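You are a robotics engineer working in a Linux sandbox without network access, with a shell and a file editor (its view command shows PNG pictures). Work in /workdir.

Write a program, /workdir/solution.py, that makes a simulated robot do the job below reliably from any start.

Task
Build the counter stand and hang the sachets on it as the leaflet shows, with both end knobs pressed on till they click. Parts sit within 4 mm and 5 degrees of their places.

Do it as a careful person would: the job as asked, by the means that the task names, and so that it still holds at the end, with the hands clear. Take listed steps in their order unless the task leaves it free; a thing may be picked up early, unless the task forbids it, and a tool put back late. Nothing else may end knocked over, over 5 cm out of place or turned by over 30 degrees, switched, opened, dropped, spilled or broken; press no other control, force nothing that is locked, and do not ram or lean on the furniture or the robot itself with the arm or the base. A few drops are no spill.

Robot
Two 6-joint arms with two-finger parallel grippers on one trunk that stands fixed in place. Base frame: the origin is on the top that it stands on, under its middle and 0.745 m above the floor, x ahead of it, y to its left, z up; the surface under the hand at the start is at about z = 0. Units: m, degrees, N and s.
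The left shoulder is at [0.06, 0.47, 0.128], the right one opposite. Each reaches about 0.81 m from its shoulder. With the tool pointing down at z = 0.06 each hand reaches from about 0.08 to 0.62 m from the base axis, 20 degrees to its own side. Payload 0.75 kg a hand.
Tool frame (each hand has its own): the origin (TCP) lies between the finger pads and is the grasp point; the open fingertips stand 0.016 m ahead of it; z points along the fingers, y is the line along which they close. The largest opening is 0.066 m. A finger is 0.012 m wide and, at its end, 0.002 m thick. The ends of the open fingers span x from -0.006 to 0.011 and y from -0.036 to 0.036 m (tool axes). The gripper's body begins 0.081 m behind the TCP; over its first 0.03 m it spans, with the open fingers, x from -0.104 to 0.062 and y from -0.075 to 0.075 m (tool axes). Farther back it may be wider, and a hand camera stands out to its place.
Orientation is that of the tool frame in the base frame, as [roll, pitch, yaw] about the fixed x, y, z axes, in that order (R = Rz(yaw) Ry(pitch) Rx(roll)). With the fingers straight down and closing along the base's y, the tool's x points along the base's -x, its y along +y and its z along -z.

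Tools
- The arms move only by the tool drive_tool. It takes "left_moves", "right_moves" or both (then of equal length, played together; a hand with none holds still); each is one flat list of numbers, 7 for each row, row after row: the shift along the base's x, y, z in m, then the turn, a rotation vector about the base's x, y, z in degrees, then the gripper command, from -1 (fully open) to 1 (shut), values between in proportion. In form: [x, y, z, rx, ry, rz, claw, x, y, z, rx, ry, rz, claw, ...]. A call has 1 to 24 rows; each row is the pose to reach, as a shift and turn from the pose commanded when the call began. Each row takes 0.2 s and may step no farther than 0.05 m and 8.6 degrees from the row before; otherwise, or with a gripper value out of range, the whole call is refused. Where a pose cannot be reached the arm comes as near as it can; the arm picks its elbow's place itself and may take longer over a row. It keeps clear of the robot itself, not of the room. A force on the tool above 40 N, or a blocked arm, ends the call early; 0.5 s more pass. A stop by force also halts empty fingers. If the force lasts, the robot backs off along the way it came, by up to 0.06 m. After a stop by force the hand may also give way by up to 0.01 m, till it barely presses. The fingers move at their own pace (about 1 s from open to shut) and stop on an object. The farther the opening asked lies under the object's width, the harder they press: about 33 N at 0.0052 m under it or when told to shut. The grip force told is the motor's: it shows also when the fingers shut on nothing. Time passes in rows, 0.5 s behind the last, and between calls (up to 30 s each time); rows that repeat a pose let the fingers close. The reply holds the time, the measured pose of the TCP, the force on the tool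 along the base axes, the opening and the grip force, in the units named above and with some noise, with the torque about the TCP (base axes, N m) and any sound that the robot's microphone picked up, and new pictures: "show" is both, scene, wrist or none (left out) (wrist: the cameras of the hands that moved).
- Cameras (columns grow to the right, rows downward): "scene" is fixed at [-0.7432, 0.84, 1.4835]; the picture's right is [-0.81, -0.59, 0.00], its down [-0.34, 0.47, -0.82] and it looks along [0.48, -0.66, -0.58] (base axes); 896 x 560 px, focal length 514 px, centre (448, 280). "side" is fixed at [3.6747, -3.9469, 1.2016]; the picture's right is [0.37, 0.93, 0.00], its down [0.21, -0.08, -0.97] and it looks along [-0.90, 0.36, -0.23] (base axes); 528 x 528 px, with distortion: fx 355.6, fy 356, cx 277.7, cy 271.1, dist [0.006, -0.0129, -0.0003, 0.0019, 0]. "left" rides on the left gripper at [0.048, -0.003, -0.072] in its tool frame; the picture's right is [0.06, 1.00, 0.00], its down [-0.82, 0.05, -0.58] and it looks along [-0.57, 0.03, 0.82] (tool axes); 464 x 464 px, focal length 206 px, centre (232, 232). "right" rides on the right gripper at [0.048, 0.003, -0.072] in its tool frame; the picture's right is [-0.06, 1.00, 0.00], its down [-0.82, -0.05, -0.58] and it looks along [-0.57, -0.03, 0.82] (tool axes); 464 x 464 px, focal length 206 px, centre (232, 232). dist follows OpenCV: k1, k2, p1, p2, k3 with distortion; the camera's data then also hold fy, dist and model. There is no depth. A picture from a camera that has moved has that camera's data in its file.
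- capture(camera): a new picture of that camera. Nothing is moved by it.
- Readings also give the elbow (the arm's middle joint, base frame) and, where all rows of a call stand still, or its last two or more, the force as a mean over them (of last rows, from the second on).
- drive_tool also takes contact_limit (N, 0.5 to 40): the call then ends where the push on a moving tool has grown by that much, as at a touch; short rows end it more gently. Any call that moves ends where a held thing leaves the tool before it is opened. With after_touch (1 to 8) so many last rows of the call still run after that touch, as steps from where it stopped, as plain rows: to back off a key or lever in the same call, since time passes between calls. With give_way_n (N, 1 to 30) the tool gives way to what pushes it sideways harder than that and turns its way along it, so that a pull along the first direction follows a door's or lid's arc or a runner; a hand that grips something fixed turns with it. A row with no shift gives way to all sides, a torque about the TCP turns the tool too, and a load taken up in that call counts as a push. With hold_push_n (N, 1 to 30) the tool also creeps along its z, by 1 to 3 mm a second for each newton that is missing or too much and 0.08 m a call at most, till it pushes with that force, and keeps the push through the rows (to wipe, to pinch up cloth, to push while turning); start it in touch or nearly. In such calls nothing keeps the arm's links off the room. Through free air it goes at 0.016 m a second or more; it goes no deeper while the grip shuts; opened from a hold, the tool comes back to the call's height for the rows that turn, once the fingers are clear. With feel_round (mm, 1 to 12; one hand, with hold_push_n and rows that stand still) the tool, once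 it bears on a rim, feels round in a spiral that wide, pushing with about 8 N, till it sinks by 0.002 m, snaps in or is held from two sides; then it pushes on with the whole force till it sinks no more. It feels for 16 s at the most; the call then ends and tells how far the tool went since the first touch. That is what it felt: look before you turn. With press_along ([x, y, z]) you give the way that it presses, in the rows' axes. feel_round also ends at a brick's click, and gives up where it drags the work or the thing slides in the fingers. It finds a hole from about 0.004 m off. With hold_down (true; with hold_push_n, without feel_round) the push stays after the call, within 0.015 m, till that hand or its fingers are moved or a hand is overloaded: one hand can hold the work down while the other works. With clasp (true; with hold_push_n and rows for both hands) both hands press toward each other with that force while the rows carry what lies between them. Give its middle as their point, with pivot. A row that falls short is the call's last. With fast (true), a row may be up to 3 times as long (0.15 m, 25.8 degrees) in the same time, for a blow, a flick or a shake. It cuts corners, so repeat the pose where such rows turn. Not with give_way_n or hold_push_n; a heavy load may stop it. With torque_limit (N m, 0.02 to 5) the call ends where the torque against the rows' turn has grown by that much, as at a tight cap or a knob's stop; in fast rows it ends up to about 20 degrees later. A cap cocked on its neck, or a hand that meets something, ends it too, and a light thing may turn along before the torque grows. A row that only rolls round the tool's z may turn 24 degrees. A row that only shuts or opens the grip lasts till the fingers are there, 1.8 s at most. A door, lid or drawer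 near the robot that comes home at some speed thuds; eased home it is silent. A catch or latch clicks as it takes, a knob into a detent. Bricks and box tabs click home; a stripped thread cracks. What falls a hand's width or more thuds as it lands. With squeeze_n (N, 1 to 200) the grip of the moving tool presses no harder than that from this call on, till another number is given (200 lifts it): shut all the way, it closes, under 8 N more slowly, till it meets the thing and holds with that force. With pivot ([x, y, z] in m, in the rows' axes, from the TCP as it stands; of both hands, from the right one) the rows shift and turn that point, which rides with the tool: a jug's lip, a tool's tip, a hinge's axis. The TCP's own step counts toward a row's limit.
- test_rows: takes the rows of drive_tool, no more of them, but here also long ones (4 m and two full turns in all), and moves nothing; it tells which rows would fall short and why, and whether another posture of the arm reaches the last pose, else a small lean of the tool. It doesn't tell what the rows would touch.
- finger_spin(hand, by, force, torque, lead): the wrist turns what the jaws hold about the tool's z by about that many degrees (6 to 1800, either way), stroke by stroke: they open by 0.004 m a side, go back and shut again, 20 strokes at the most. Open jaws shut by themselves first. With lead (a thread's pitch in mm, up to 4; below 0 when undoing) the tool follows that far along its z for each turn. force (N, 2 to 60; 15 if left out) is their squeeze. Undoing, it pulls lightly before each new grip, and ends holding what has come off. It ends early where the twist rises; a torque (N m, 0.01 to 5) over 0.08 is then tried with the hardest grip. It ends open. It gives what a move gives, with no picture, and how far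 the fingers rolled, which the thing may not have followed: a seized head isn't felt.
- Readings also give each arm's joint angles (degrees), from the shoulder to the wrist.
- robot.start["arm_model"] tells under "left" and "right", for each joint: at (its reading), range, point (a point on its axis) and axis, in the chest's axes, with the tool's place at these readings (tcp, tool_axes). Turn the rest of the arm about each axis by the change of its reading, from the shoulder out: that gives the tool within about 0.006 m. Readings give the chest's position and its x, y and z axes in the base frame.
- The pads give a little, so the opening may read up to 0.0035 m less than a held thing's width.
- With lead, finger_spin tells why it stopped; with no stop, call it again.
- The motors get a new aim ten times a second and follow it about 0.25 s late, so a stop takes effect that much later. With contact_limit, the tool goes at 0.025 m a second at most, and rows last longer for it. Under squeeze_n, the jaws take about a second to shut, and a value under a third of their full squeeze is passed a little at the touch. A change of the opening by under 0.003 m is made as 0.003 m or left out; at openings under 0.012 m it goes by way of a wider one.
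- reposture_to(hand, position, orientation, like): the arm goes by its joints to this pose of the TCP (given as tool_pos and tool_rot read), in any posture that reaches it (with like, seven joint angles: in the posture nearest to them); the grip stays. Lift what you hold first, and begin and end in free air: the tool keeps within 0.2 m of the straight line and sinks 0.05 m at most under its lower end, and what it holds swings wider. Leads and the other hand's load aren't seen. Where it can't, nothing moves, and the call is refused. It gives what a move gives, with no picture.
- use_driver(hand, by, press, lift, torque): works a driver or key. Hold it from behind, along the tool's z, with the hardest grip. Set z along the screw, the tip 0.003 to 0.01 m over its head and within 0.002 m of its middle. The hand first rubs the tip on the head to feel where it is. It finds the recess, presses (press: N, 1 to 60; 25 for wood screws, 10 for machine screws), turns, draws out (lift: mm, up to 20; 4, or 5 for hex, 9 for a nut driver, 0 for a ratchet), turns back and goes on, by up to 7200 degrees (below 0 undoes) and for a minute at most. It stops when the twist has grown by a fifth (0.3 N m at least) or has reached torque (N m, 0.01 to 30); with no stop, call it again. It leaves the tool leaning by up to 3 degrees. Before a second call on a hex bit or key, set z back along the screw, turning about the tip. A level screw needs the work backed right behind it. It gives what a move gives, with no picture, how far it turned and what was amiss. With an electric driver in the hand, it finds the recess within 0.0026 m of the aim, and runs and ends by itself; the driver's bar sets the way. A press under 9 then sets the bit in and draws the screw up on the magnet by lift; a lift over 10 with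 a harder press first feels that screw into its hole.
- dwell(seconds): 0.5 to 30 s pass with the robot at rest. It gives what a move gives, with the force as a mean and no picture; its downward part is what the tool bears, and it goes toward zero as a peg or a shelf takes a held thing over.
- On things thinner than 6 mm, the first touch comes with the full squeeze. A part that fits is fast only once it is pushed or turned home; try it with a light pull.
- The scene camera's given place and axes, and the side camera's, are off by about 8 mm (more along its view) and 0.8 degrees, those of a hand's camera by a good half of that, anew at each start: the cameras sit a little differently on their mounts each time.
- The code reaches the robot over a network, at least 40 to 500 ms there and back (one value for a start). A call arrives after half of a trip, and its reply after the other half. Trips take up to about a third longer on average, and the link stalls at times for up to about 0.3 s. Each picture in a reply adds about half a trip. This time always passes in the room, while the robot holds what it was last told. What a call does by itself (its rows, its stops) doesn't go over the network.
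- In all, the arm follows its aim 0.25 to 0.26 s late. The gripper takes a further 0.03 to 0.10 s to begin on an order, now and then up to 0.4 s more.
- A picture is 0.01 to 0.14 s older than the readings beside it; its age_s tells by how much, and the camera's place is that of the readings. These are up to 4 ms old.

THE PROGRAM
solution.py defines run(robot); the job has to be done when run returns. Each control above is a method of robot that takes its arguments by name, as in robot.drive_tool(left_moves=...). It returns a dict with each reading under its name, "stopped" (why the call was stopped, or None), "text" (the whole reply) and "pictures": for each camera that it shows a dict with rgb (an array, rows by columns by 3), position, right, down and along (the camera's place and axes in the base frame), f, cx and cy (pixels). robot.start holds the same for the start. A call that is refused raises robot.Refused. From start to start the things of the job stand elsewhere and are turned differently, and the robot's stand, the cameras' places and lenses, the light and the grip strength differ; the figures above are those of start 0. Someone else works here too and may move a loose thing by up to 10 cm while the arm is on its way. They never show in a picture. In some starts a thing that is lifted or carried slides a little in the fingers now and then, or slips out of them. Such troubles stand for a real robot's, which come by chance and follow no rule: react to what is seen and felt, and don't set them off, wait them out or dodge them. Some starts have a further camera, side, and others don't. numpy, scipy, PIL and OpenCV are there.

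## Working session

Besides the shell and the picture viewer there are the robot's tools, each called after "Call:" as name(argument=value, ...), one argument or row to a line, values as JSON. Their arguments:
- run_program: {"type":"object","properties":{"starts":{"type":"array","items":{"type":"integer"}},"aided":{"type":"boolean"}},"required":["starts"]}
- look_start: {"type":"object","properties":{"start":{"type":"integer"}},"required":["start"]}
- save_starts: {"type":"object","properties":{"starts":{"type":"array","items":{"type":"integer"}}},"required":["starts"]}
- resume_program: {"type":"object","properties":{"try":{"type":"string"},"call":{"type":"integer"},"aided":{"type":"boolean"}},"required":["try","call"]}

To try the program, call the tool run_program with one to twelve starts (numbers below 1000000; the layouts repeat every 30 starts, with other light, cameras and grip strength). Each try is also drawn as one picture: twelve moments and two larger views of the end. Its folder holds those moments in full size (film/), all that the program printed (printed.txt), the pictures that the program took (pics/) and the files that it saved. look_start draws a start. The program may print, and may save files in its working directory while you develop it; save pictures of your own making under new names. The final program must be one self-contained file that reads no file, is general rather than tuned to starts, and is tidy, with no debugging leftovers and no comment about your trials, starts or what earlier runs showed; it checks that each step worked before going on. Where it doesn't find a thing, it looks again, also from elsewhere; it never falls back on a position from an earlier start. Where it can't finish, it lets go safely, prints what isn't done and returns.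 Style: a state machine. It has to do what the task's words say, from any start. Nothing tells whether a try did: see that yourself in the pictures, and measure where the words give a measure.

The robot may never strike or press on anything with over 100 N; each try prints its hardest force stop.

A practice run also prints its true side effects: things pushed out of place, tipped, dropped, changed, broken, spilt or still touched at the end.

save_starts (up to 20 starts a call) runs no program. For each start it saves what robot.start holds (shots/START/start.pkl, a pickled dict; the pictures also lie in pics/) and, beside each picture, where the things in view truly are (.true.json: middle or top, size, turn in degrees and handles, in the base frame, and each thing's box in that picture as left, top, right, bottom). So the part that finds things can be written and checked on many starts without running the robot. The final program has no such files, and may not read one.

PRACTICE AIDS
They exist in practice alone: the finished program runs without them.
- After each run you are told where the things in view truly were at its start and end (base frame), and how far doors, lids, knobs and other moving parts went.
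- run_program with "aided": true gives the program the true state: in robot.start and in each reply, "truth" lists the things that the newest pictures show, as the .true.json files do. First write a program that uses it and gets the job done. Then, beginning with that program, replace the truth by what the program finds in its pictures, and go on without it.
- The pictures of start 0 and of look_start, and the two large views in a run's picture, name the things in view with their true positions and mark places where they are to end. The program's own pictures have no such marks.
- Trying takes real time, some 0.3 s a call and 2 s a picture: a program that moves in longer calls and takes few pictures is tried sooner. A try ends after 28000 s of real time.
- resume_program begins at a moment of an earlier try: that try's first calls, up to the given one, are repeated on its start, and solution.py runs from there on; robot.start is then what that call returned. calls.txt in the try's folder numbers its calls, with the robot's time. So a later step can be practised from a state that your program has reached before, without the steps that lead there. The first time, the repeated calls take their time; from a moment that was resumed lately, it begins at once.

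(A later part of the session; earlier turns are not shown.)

```bash
cd /workdir && wc -l src/* && sed -n 135,175p src/40_shapes.py && cat dev/build.sh && cat dev/dry.py && cat dev/mc.py
```

```text
   202 src/10_geom.py
   265 src/20_calib.py
   200 src/30_motion.py
   216 src/40_shapes.py
   262 src/50_fit.py
   322 src/55_detect.py
   167 src/60_room.py
   156 src/62_grasps.py
   288 src/65_plan.py
   251 src/70_bench.py
   521 src/80_job.py
  2850 total
SACHET = Shape("sachet", 0.03, [np.vstack([lathe((0, 8.8, 23.7), (25, 8.6, 23.7), (45, 6.4, 23.7)), box((-1.5, 1.5), (-24, 24), [58])]),
                                box((-1.5, 1.5), (-24, 24), (58, 90))],
               holes=[((0, 0, 78), side * EX) for side in (1, -1)],
               crest=((-1.5, -24, 90), (1.5, -24, 90), (1.5, 24, 90), (-1.5, 24, 90)), symmetry=2)
TRAY = Shape("tray", 0.0, [box((-135, 135), (-145, 145), (0, 8))], symmetry=2)
KNOB = Shape("knob", 0.02, [lathe((0, 9.8), (11, 9.8), (16, 9.2), (20, 7.6), (23, 5.4), (25, 2.7), (25.6, 0.7), sides=16)], symmetry=ROUND)


class Thing:
    """A part of the job and where it is believed to be."""

    def __init__(self, shape, colour, T):
        self.shape, self.colour, self.T = shape, colour, T
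        self.lost, self.searches, self.parked, self.misgrips = False, 0, 0, 0

    def __str__(self):
        return "%s %s" % (self.colour, self.shape.kind)

    @property
    def middle(self):
        return apply(self.T, self.shape.middle)

    @property
    def upright(self):
        return self.T[2, 2] > math.cos(25 * DEG)

    def parts(self, T):
        return [(self, T)]

    def planes(self):
        return moved_planes(self.shape.planes, self.T)

    def cloud(self):
        return apply(self.T, self.shape.cloud)


class Group:
    """Things that are fitted as one; its pose moves them all from where they are."""
    Extent = namedtuple("Extent", "middle radius")

    def __init__(self, things, middle):
#!/bin/sh
# sh dev/build.sh dev [checkpoint [exp.py]] : src + hook -> solution.py ;  sh dev/build.sh : final
cd /workdir
if [ -n "$1" ]; then
  { echo "import os"; echo "os.environ['OPENBLAS_NUM_THREADS']='1'"; for f in src/*.py $3; do cat $f; echo; echo; done
    echo "RESUME='$2'"; echo "STATES=[n for n in 'survey choose search clear_way walk shove pick park bring engage lower press release check hand_over inspect recover finish'.split() if hasattr(Job,n)]"; cat dev/hook.py; } > solution.py
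else
  python - <<'P'
import glob
t='\n\n\n'.join(open(f).read().strip('\n') for f in sorted(glob.glob('src/*.py')))+'\n'
open('solution.py','w').write(''.join(l for l in t.splitlines(True) if not l.rstrip().endswith('#dev')))
P
fi
python -m py_compile solution.py && wc -l solution.py
# kinematic dry run of the planner on cached layouts:  python dev/dry.py [-v] S...
exec(open('/workdir/dev/u.py').read())
VERB='-v' in sys.argv
def fake_job(s):
    m,V,th,D=detected(s)
    class R: start=pickle.load(open('/workdir/shots/0/start.pkl','rb')); Refused=KeyError
    job=Job(R); b=job.bench
    for h,a in job.arms.items(): a.model=m[h]; a.q=survey_joints(h,*SURVEY[-1]); a.adrift=False
    b.things=th; b.where=D['where']; b.fixtures=fixtures(b.where,D['points'][D['err']<.6]); job.rows=0
    def play(commands,**k): job.rows+=len(next(iter(commands.values())))+4
    def follow(rows,free=True,**k):
        play(rows)
        for h,r in rows.items(): job.arms[h].q=r[-1]; job.arms[h].width=job.arms[h].opening if not job.arms[h].held else job.arms[h].width
    job.rig.follow=follow; job.sought=lambda:[]
    return job,V
def lean(T): return angle(T[:3,2],-EZ)/DEG
def dry(s):
    job,V=fake_job(s); state=job.choose; out=[]; t0=time.time(); rig=job.rig; n=0
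    try:
      while state!=job.finish:
        n+=1
        if '-f' in sys.argv and job.places[0].thing: break
        if n>90: raise Trouble('endless')
        if state==job.walk:
            foot=job.foot(); p=job.swing; job.swings+=1
            job.approach(p.hand,.031,shifted(p.path[0]@p.grasp.G,HOVER*EZ),*(p.path@p.grasp.G))
            foot.T=p.path[-1]; job.arms[p.hand].q=job.arms[p.hand].model.joints(shifted(foot.T@p.grasp.G,HOVER*EZ))
            out.append('slide%s(%.1f %d,%d,%d)'%(p.hand[0],p.cost,*foot.T[:2,3]/MM,yaw_of(-foot.T[:3,0])/DEG)); state=job.choose
        elif state==job.pick:
            c=job.carry; a=job.arms[c.hand]; g=c.grasp
            out.append('%s%s%s%s:%.1f'%(c.hand[0].upper(),c.thing.shape.kind[0],'' if c.thing.upright else '_','' if c.place else '>(%d,%d)'%tuple(c.goal[:2,3]*100),c.cost))
            if VERB: print(c.thing,c.place,c.hand,'lean',round(lean(g.G)),'cost %.1f'%c.cost,'%.0fs'%(time.time()-t0))
            job.approach(c.hand,g.opening,shifted(c.stance@g.G,HOVER*EZ),c.stance@g.G)
            a.held,a.grasp,a.grip,a.width=c.thing,g,inv(g.G),g.width; a.opening=0
            if c.place:
                job.sense=lambda *k:None; job.bring()
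                if not job.watched: out[-1]+='!W'
                c.place.thing=c.thing
            else: job.approach(c.hand,0,shifted(c.goal,HOVER*EZ)@g.G,c.goal@g.G); c.thing.parked+=1
            c.thing.T=c.goal; a.held=None; a.width=a.opening=g.opening
            a.q=a.model.joints(shifted(c.goal@g.G,HOVER*c.goal[:3,:3]@g.back)); state=job.choose
        else: state=state()
      [job.rest(h) for h in HANDS]
      if job.vacant(): raise Trouble('undone %s'%job.vacant()[0])
    except Trouble as t: out.append('## '+str(t))
    short=[o for o in out if VERB or '>' in o or '#' in o or '!' in o or 'slide' in o or float(o.split(':')[1])>3.5]
    print(s,'n%d %ds cpu%d'%(len(out),job.rows*.2,time.time()-t0),*short,flush=True)
    return job,V
if "-k" in sys.argv: Planner.foot_path=lambda self,foot: np.array([flat_pose(*foot.T[:2,3],0,yaw_of(foot.T[:3,0]))]*2)
if __name__=="__main__":
    for s in [int(a) for a in sys.argv[1:] if a[0]!="-"]: dry(s)
# Monte Carlo of drops: python dev/mc.py SEED N : lays the thing of a pick somewhere and asks the planner
exec(open('/workdir/dev/sh.py').read().split('if __name__')[0])
rng=np.random.default_rng(int(sys.argv[1])); picks=[]
for run in sorted(glob.glob('runs/02[46]_*')):
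    for l in open(run+'/log.txt'):
        if '== pick' in l and 'step' in l: picks.append((run[5:],int(l.split()[0])))
def sample():
    while True:
        r,c=picks[rng.integers(len(picks))]
        try: job,name,_=ckpt(r,c)
        except Exception: continue
        for x in job.bench.things: vars(x).setdefault('shoves',0)
        try: job.carry=job.planner.next_move(job.places,job.vacant())
        except Exception: continue
        if isinstance(job.carry,Shove) or job.carry.place is None or job.carry.thing.shape in (RAIL,HEADER) or job.carry.place.way_out(job.carry.thing): continue
        break
    t=job.carry.thing; b=job.bench; seat=job.carry.place.seat()[:3,3]
    for x in b.things: vars(x).setdefault('drags',0)
    others=[x for x in b.present() if x is not t]; g=ground_map(b.things)
    for _ in range(300):
        p=t.middle+rng.uniform()*(seat-t.middle)+rng.normal(size=3)*.06
        tilt=RESTS[t.shape][-1]
        T=flat_pose(*p[:2],0,rng.uniform(0,6.3))@resting(t.shape,tilt); cl=apply(T,t.shape.cloud)
        T[2,3]+=on_map(g,cl).max(); n=Thing(t.shape,t.colour,T); cl=n.cloud()
        if not on_map(b.where|REAR,cl).mean()>.85: continue
        if all(cKDTree(o.cloud()).query(cl[::3])[0].min()>2*MM for o in others if o.shape is not FOOT and norm(o.middle-n.middle)<.25): t.T=T; return r,c,job,t
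    return sample()
if __name__=='__main__':
  for i in range(int(sys.argv[2])):
    r,c,job,t=sample(); t0=time.time(); place=job.carry.place; T0=t.T.copy(); out=[]
    for x in job.bench.loose(job.places):
        if x is not t and place.takes(x): x.lost=False; x.colour='other' if False else x.colour
    twins=[x for x in job.bench.loose(job.places) if x is not t and place.takes(x)]
    loose=job.bench.loose; job.bench.loose=lambda places:[x for x in loose(places) if x not in twins]
    try:
        for k in range(6):
            cr=job.planner.next_move(job.places,[place])
            out.append('%s%s:%.1f'%('clear' if cr.thing is not t else 'drag' if isinstance(cr,Shove) else 'go',('P' if cr.press else 'S') if isinstance(cr,Shove) else '' if cr.place else '>',cr.cost))
            if cr.thing is t and not isinstance(cr,Shove): break
            cr.thing.T=cr.goal
        else: out.append('NOWAY')
    except Trouble as e: out.append('NOWAY')
    print(r,c,t.shape.kind,np.int32(apply(T0,t.shape.middle)/MM),'foot',np.int32(apply(inv(job.foot().T),apply(T0,t.shape.middle))[:2]/MM),*out,'%.0fs'%(time.time()-t0),flush=True)
    if out[-1]=='NOWAY': os.makedirs('/tmp/mc',exist_ok=True); pickle.dump((r,c,T0),open('/tmp/mc/%s_%d.pkl'%(sys.argv[1],i),'wb'))
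```

```bash
cd /workdir && cat src/65_plan.py
```

```text
# ----------------------------------------------------------------------------
# Planning: which hand takes what by which grasp, and from where to look.
# ----------------------------------------------------------------------------
Carry = namedtuple("Carry", "cost hand thing grasp stance goal place")      # no place: to be parked at the goal
Swing = namedtuple("Swing", "cost y path later hand grasp")     # the pin at y takes the foot along the path
Shove = namedtuple("Shove", "cost hand thing tools press goal")     # the tool poses: entry, start, end and exit
SHOVE_GAP = 8 * MM      # between the fingertips
SHOVE_AXES = hand_axes(*np.radians(box(range(0, 360, 30), (0, 25, 45, 62), (0, 180))).T)
FOOT_PIVOT = np.array([35, 125]) * MM       # the foot turns about this point of the end that is not pulled
STAND_X = 0.27      # where the line of pins is to be, so that both arms reach all of the stand


def other_hand(hand):
    return HANDS[1 - HANDS.index(hand)]


def cheapest(plans):
    return min((plan for plan in plans if plan and plan.cost < np.inf), key=lambda plan: plan.cost, default=None)


def lies_on(upper, lower):
    return not upper.upright and upper.middle[2] > lower.middle[2] and np.sum(covered([upper]) & covered([lower])) > 10


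def best_ends(room, grasps, poses, shifts):
    """For each grasp, the cost of the best of a thing's poses and that pose; the hand passes the shifts."""
    if not grasps:
        return np.zeros(0), poses[:0]
    tools = poses[None] @ np.array([grasp.G for grasp in grasps])[:, None]
    backs = np.einsum("pij,gj->gpi", poses[:, :3, :3], np.array([grasp.back for grasp in grasps]))
    ways = np.stack([shifted(tools, 0 * backs + shift) for shift in (np.zeros(3), *shifts(backs))], 2)
    costs = np.array([room.costs(way, grasp.opening) for way, grasp in zip(ways, grasps)])
    return costs.min(1), poses[costs.argmin(1)]


class Planner:
    def __init__(self, bench):
        self.bench, self.arms, self.failures = bench, bench.rig.arms, []

    def pick_ends(self, room, shape, T):
        return best_ends(room, grasps_of(shape, T), stances(shape, T), lambda back: (HOVER / 2 * EZ, (HOVER + 0.005) * EZ))

    def put_ends(self, room, grasps, shape, goal, ready):
        return best_ends(room, grasps, stances(shape, goal), lambda back: (ready / 2, ready, HOVER / 2 * back, HOVER * back))

    def mistrust(self, hand, thing, grasp):
        """What a grasp costs the more for having failed again and again."""
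        return 2 * max(sum((c.hand, c.thing) == (hand, thing) and np.allclose(c.grasp.G, grasp.G) for c in self.failures) - 1, 0)

    def joined(self, hand, thing, grasps, picks, puts, place):
        costs = picks[0] + puts[0] + [grasp.cost + self.mistrust(hand, thing, grasp) for grasp in grasps]
        if len(costs):
            k = costs.argmin()
            return Carry(costs[k], hand, thing, grasps[k], picks[1][k], puts[1][k], place)

    def place_ends(self, room, grasps, place):
        short = place.entry[-1][-1] * any(underhand(place.shape, grasp) for grasp in grasps)
        seat = place.seat() @ pose(short)
        return self.put_ends(room, grasps, place.shape, seat, seat[:3, :3] @ (place.ready - short))

    def direct(self, thing, place):
        """The best way to take a thing straight to its place."""
        if thing.shape in (SACHET, KNOB) and not thing.upright:
            return None
        grasps, plans = grasps_of(thing.shape, thing.T), []
        for hand in HANDS:
            room = self.bench.room(hand, without=[thing])
            picks = self.pick_ends(room, thing.shape, thing.T)
            if np.isfinite(picks[0]).any():
                plans.append(self.joined(hand, thing, grasps, picks, self.place_ends(room, grasps, place), place))
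        return cheapest(plans)

    def parking_poses(self, thing, tilt, keep_out, near):
        """For free spots on the bench top, the best first, the poses in which a thing can rest there."""
        bench, shape = self.bench, thing.shape
        taken = covered([other for other in bench.known() if other is not thing]) | ~bench.where | keep_out
        clear = ndimage.distance_transform_edt(np.pad(~taken, 1))[1:-1, 1:-1] * CELL
        worth = 1 + 8 * np.minimum(clear, 0.06) - norm(SPOTS - near[:2]) - 3 * np.maximum(SPOTS[..., 0] - 0.42, 0)
        yaws = np.arange(0, 360 / shape.symmetry if shape.symmetry else 1, 45) if tilt == 0 else np.arange(0, 360, 45)
        spots = SPOTS[clear > 0.026]
        for i in peaks(worth[clear > 0.026], spots, 40, 0.035):
            poses = [flat_pose(*spots[i], 0, yaw * DEG) @ resting(shape, tilt) for yaw in yaws]
            yield [T for T in poses if on_map(clear, apply(T, shape.cloud[::4])).min() > 0.014]

    def parking(self, thing, place=None, keep_out=False):
        """The best way to stand a thing where it can be taken again; failing that, to lay it where it can be stood up."""
        shape = thing.shape
        rooms = {hand: self.bench.room(hand, without=[thing]) for hand in HANDS}
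        holder = next((arm for arm in self.arms.values() if arm.held is thing), None)
        if holder:
            grasps, picks = [holder.grasp._replace(G=inv(holder.grip))], {holder.hand: (np.zeros(1), thing.T[None])}
        else:
            grasps = grasps_of(shape, thing.T)
            picks = {hand: self.pick_ends(rooms[hand], shape, thing.T) for hand in HANDS}
        picks = {hand: ends for hand, ends in picks.items() if np.isfinite(ends[0]).any()}
        near = place.seat()[:3, 3] - 0.15 * EX if place else thing.middle
        for tilt in RESTS[shape] if grasps and grasps[0].lying else [0]:
            later = grasps_of(shape, resting(shape, tilt))
            if tilt and shape is not HEADER:
                onward = dict.fromkeys(HANDS, np.array([0 if grasp.G[2, 2] < -0.6 else np.inf for grasp in later]))
            else:
                onward = {hand: np.array([grasp.cost for grasp in later])
                          + (self.place_ends(rooms[hand], later, place)[0] if place else 0) for hand in HANDS}
            takers, plans = [hand for hand in HANDS if np.isfinite(onward[hand]).any()], []
            for rank, goals in enumerate(self.parking_poses(thing, tilt, keep_out, near) if picks and takers else []):
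                for goal in goals:
                    first = cheapest(self.joined(hand, thing, grasps, picks[hand],
                                                 self.put_ends(rooms[hand], grasps, shape, goal, HOVER * EZ), None) for hand in picks)
                    if first:
                        then = min((self.pick_ends(rooms[hand], shape, goal)[0] + onward[hand]).min() for hand in takers)
                        plans.append(first._replace(cost=first.cost + then + 0.1 * rank))
                if cheapest(plans) and 0.1 * rank + 1.5 > cheapest(plans).cost:
                    break
            if cheapest(plans):
                return cheapest(plans)
        return None

    def next_move(self, places, vacant):
        """The next carry or shove toward filling the vacant places of one step, the farthest reach first."""
        loose = [thing for thing in self.bench.loose(places) if not thing.lost]

        def candidates(place):
            twin = [p for p in places if p is not place and p.thing is None and (p.shape, p.colour) == (place.shape, place.colour)]
            things = [thing for thing in loose if place.takes(thing)]
            things = [thing for thing in things if place.way_out(thing)] or things
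            here, there = [apply(places[0].thing.T, (0, p.y, 0))[1] for p in (place, (twin or [place])[0])]
            return sorted(things, key=lambda thing: (thing.middle[1] - here) ** 2 - 1.01 * bool(twin) * (thing.middle[1] - there) ** 2)

        def reach(place):
            return min([norm(place.seat()[:3, 3] - SHOULDER["left" if thing.middle[1] > 0 else "right"])
                        for thing in candidates(place)[:1]], default=0)

        for place in sorted(vacant, key=reach, reverse=True):
            for thing in candidates(place):
                carry = cheapest(self.parking(other, keep_out=covered([thing], 0.05)) for other in loose if lies_on(other, thing))
                if carry:
                    return carry
                carry = self.direct(thing, place)
                if not carry or carry.cost > 4:
                    relay = self.parking(thing, place)
                    carry = cheapest([carry, relay and relay._replace(cost=relay.cost + 2 + 3 * thing.parked)])
                if carry:
                    return carry
        for thing in candidates(vacant[0]):
            carry = self.clearing(thing.cloud(), [other for other in loose if other is not thing], covered([thing], 0.08))
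            move = carry or thing.shoves < 5 and not vacant[0].way_out(thing) and self.shove(thing)
            if move:
                return move
        for thing in candidates(vacant[0]):
            thing.lost = True
        raise Trouble("no way was found to do %s" % vacant[0])

    def clearing(self, points, things, keep_out):
        """A carry that takes the nearest of the things away from the points."""
        tree = cKDTree(points)
        for distance, _, thing in sorted((tree.query(thing.cloud()[::5])[0].min(), k, thing) for k, thing in enumerate(things)):
            carry = distance < 0.08 and self.parking(thing, keep_out=keep_out)
            if carry:
                return carry
        return None

    def shifts(self, thing, rooms):
        """The shifts for which a thing has room on the bench, each with how hard it then is to take, the best first."""
        bench, cloud, ground = self.bench, thing.cloud()[::2], ground_map(self.bench.things)
        others = cKDTree(np.vstack([other.cloud() for other in bench.present() if other is not thing]))
        shifts = []
        for way in axis_rot(2, yaw_of(thing.T[:3, 1]) + np.arange(12) * 30 * DEG) @ EX:
            points = cloud + np.arange(10)[:, None, None] * 0.01 * way
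            jams = np.sum((others.query(points + 3 * MM * EZ)[0] < 2.5 * MM) | (points[..., 2] < on_map(ground, points) - 3 * MM)
                          | ~on_map(bench.where | REAR, points), 1)
            for steps in (3, 6, 9):
                if jams[:steps + 1].max() <= jams[0] + 0.03 * len(cloud):
                    drop = on_map(ground, cloud).max() - on_map(ground, points[steps]).max()
                    goal = shifted(thing.T, 0.01 * steps * way - drop * EZ)
                    take = min(self.pick_ends(room, thing.shape, goal)[0].min(initial=9) for room in rooms)
                    above = apply(goal, thing.shape.middle) + np.outer((0.03, 0.08), EZ)
                    shifts.append((take - 30 * np.minimum(rooms[0].tree.query(above)[0], 0.07).sum() + 0.1 * steps, 0.01 * steps * way, goal))
        return sorted(shifts, key=lambda shift: shift[0])

    def shove(self, thing):
        """The best way to push a thing out of a tight spot with the fingertips, or to drag a lying sachet by pressing on it."""
        rooms, cloud = {hand: self.bench.room(hand, without=[thing]) for hand in HANDS}, thing.cloud()
        around = {hand: self.bench.room(hand) for hand in HANDS}
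        flat = thing.shape is SACHET and not thing.upright
        tops = [np.r_[point[:2], cloud[norm((cloud - point)[:, :2]) < 8 * MM, 2].max() - MM]
                for point in apply(thing.T, np.outer((15, 35, 55), EZ) * MM) if flat]
        low, back = on_map(ground_map(self.bench.things), cloud).max() + 4 * MM, -HOVER * SHOVE_AXES[..., 2]
        plans = []
        for cost, shift, goal in self.shifts(thing, list(rooms.values())):
            if cheapest(plans) and cheapest(plans).cost < cost + 1.5:
                break
            way = unit(shift)
            line = cloud[np.abs((cloud - thing.middle) @ np.cross(EZ, way)) < 9 * MM] - thing.middle
            behind = np.r_[(thing.middle + ((line @ way).min() - 14 * MM) * way)[:2], low]
            for (tip, press), hand in itertools.product([(top, True) for top in tops] + [(behind, False)], HANDS):
                start = pose(tip + 5 * MM * np.abs(SHOVE_AXES[:, 2, :1]) * EZ - SHOVE_AXES @ (FINGER_X, 0, FINGER_TIP), SHOVE_AXES)
                end = shifted(start, shift + 8 * MM * way * (not press))
                tools = np.stack([shifted(start, back), start, end, shifted(end, back)], 1)
                inward = np.stack([shifted(start, share * back + 6 * MM * EZ * press) for share in (1, 0.4, 0)], 1)
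                along = np.concatenate([tools, shifted(start, shift / 2)[:, None]], 1)
                costs = rooms[hand].costs(along, SHOVE_GAP) + around[hand].costs(inward, SHOVE_GAP, 2 * MM)
                plans.append(Shove(cost + costs.min() / 2 + (not press) * flat, hand, thing, tools[costs.argmin()], press, goal))
        return cheapest(plans)

    def walks(self, foot, count=12000):
        """Ways to walk the foot to its place, swinging one pin after the other: the best for each way to begin."""
        bench, rng, yaw = self.bench, np.random.default_rng(0), yaw_of(foot.T[:3, 0])
        turn = wrap(math.pi - yaw)
        stops = rng.uniform(min(0, turn) - 0.5, max(0, turn) + 0.5, (count, 5))
        stops[np.arange(5) >= rng.integers(0, 5, (count, 1))] = turn
        swings = np.diff(stops, prepend=0)
        sides = np.repeat(rng.choice((-1, 1), (count, 1)) * (-1) ** np.arange(5), 6, 1)
        ahead = np.exp(1j * (yaw + np.cumsum(np.repeat(swings / 6, 6, 1), 1)))
        origins = complex(*foot.T[:2, 3]) - np.cumsum(
            (FOOT_PIVOT[0] - 1j * sides * FOOT_PIVOT[1]) * np.diff(ahead, prepend=np.exp(1j * yaw)), 1)

        def nearest(taken, points):
            free = (ndimage.distance_transform_edt(~taken) - ndimage.distance_transform_edt(taken)) * CELL
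            return on_map(free, np.stack([points.real, points.imag, 0 * points.real], -1))

        walls = (covered([thing for thing in bench.things if thing.shape is TRAY]) | ~bench.where
                 | covered([thing for thing in bench.present() if thing.upright and thing is not foot], 0.008))
        tall = covered([thing for thing in bench.present() if thing.cloud()[:, 2].max() > 0.05]) | ROBOT_FEET
        pins = origins + 1j * sides * PIN_Y * ahead
        reach = np.min([np.abs(pins - complex(*shoulder[:2])) for shoulder in SHOULDER.values()], 0)
        rim = np.min([nearest(walls, origins + complex(x, y) * ahead) for x, y, _ in
                      box(FOOT.corners[:, 0].min() + np.array([0, 0.12]), np.linspace(-0.13, 0.13, 7), [0])], 0)
        strains = (40 * np.maximum(0.012 - rim, 0) + 6 * np.maximum(0.06 - nearest(tall, pins), 0)
                   + 12 * np.maximum(reach - 0.6, 0)) * np.repeat(swings != 0, 6, 1)
        costs = (np.sum(np.abs(swings) + 0.7 * (swings != 0), 1) + strains.sum(1)
                 + 1200 * (origins[:, -1].real - STAND_X) ** 2 + 8 * np.abs(origins[:, -1].imag) + 9 * (np.abs(swings[:, 0]) < 6 * DEG))
        walks = []
        for side, way in itertools.product((-1, 1), (-1, 1)):
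            k = np.argmin(costs + 99 * ((sides[:, 0] != side) | (swings[:, 0] * way < 0)))
            angles = np.linspace(0, swings[k, 0], int(abs(swings[k, 0]) / (5 * DEG)) + 2)
            pivot = apply(foot.T, (FOOT_PIVOT[0], -sides[k, 0] * FOOT_PIVOT[1], 0))
            path = np.array([turned(flat_pose(*foot.T[:2, 3], 0, yaw), axis_rot(2, a), pivot) for a in angles])
            later = [flat_pose(p.real, p.imag, 0, np.angle(h)) for p, h in zip(origins[k], ahead[k])]
            walks.append(Swing(costs[k], sides[k, 0] * PIN_Y, path, later, None, None))
        return sorted(walks, key=lambda walk: walk.cost)

    def swing(self, foot, walk):
        """The hand and the grasp on the pin, its pads square to the pull, for as much of a walk's first swing as can be."""
        grasps = [grasp._replace(G=shifted(grasp.G, walk.y * EY)) for grasp in STANDING_GRASPS[FOOT]]
        tools = walk.path[None] @ np.array([grasp.G for grasp in grasps])[:, None]
        left = np.linspace(1, 0, len(walk.path))
        plans = []
        for hand, arm in self.arms.items():
            room = self.bench.room(hand, without=[foot])
            low, high = (room.costs(shifted(tools, rise * EZ)[:, :, None], grasps[0].opening, 0.025, 7 * MM) for rise in (0, HOVER))
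            low[:, 1:][~(np.abs(np.diff(arm.model.rough_joints(tools), axis=1)).max(-1) < 30 * DEG)] = np.inf
            costs = np.maximum(np.maximum.accumulate(low, 1), np.maximum(high, high[:, :1]))
            costs = 0.3 * (costs + [[grasp.cost + 4 * grasp.G[1, 1] ** 2] for grasp in grasps]) + (left > 0) + 2 * left
            costs[:, :min(3, len(left) - 1)] = np.inf
            k, end = np.unravel_index(costs.argmin(), costs.shape)
            plans.append(walk._replace(cost=walk.cost + costs[k, end], path=walk.path[:end + 1], hand=hand, grasp=grasps[k]))
        return cheapest(plans)

    def vantage(self, hand, target, points, room, screens=(), unlike=(), distance=0.17, pitch=30 * DEG):
        """Joints, the best first, from which the hand's camera faces the target and sees the points.

        It should look from another side than along the `unlike` directions."""
        arm, mount = self.arms[hand], self.arms[hand].model.mount()
        far, down, around, roll = (a.ravel() for a in np.meshgrid(
            distance * np.array([0.85, 1.05, 1.3, 1.6]), np.radians([12, 25, 38, 52, 68]),
            np.arange(24) * 15 * DEG, np.arange(8) * 45 * DEG))
        axes = axis_rot(2, around) @ axis_rot(1, math.pi / 2 + down) @ axis_rot(2, roll)
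        sights, R = axes[..., 2], axes @ axis_rot(1, 14 * DEG)
        eyes = target - far[:, None] * sights
        tools = pose(eyes - R @ mount[:3, 3], R)
        q = arm.model.rough_joints(tools)
        cost = (strain(q) + 3 * np.log(far / distance) ** 2 + 4 * (far - distance) + 2 * (down - pitch) ** 2
                + 0.12 * np.nan_to_num(np.abs(q - arm.q)).sum(1))
        for sight in unlike:
            cost = cost + 2 * (sights @ sight) ** 4
        order = [k for k in np.argsort(cost)[:600] if cost[k] < np.inf]
        gaps = room.gaps(q[order], arm.opening) if order else []
        plans = []
        for k, clearance in [(k, clearance) for k, clearance in zip(order, gaps) if clearance > 0.018][:150]:
            ahead = apply(inv(tools[k] @ mount), points)
            unseen = ((np.abs(ahead[:, :2]).max(1) > ahead[:, 2]) | pierced(eyes[k], points, list(screens), 0.9)
                      | pierced(eyes[k], points, finger_planes(tools[k], arm.opening)))
            plans.append((cost[k] + 3.5 * unseen.mean() + 30 * max(0.035 - clearance, 0), k))
        goals = []
        for _, k in sorted(plans):
            if len(goals) < 6 and all(np.abs(q[k] - goal)[:3].max() > 6 * DEG for goal in goals):
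                goals.append(q[k])
        return goals
```

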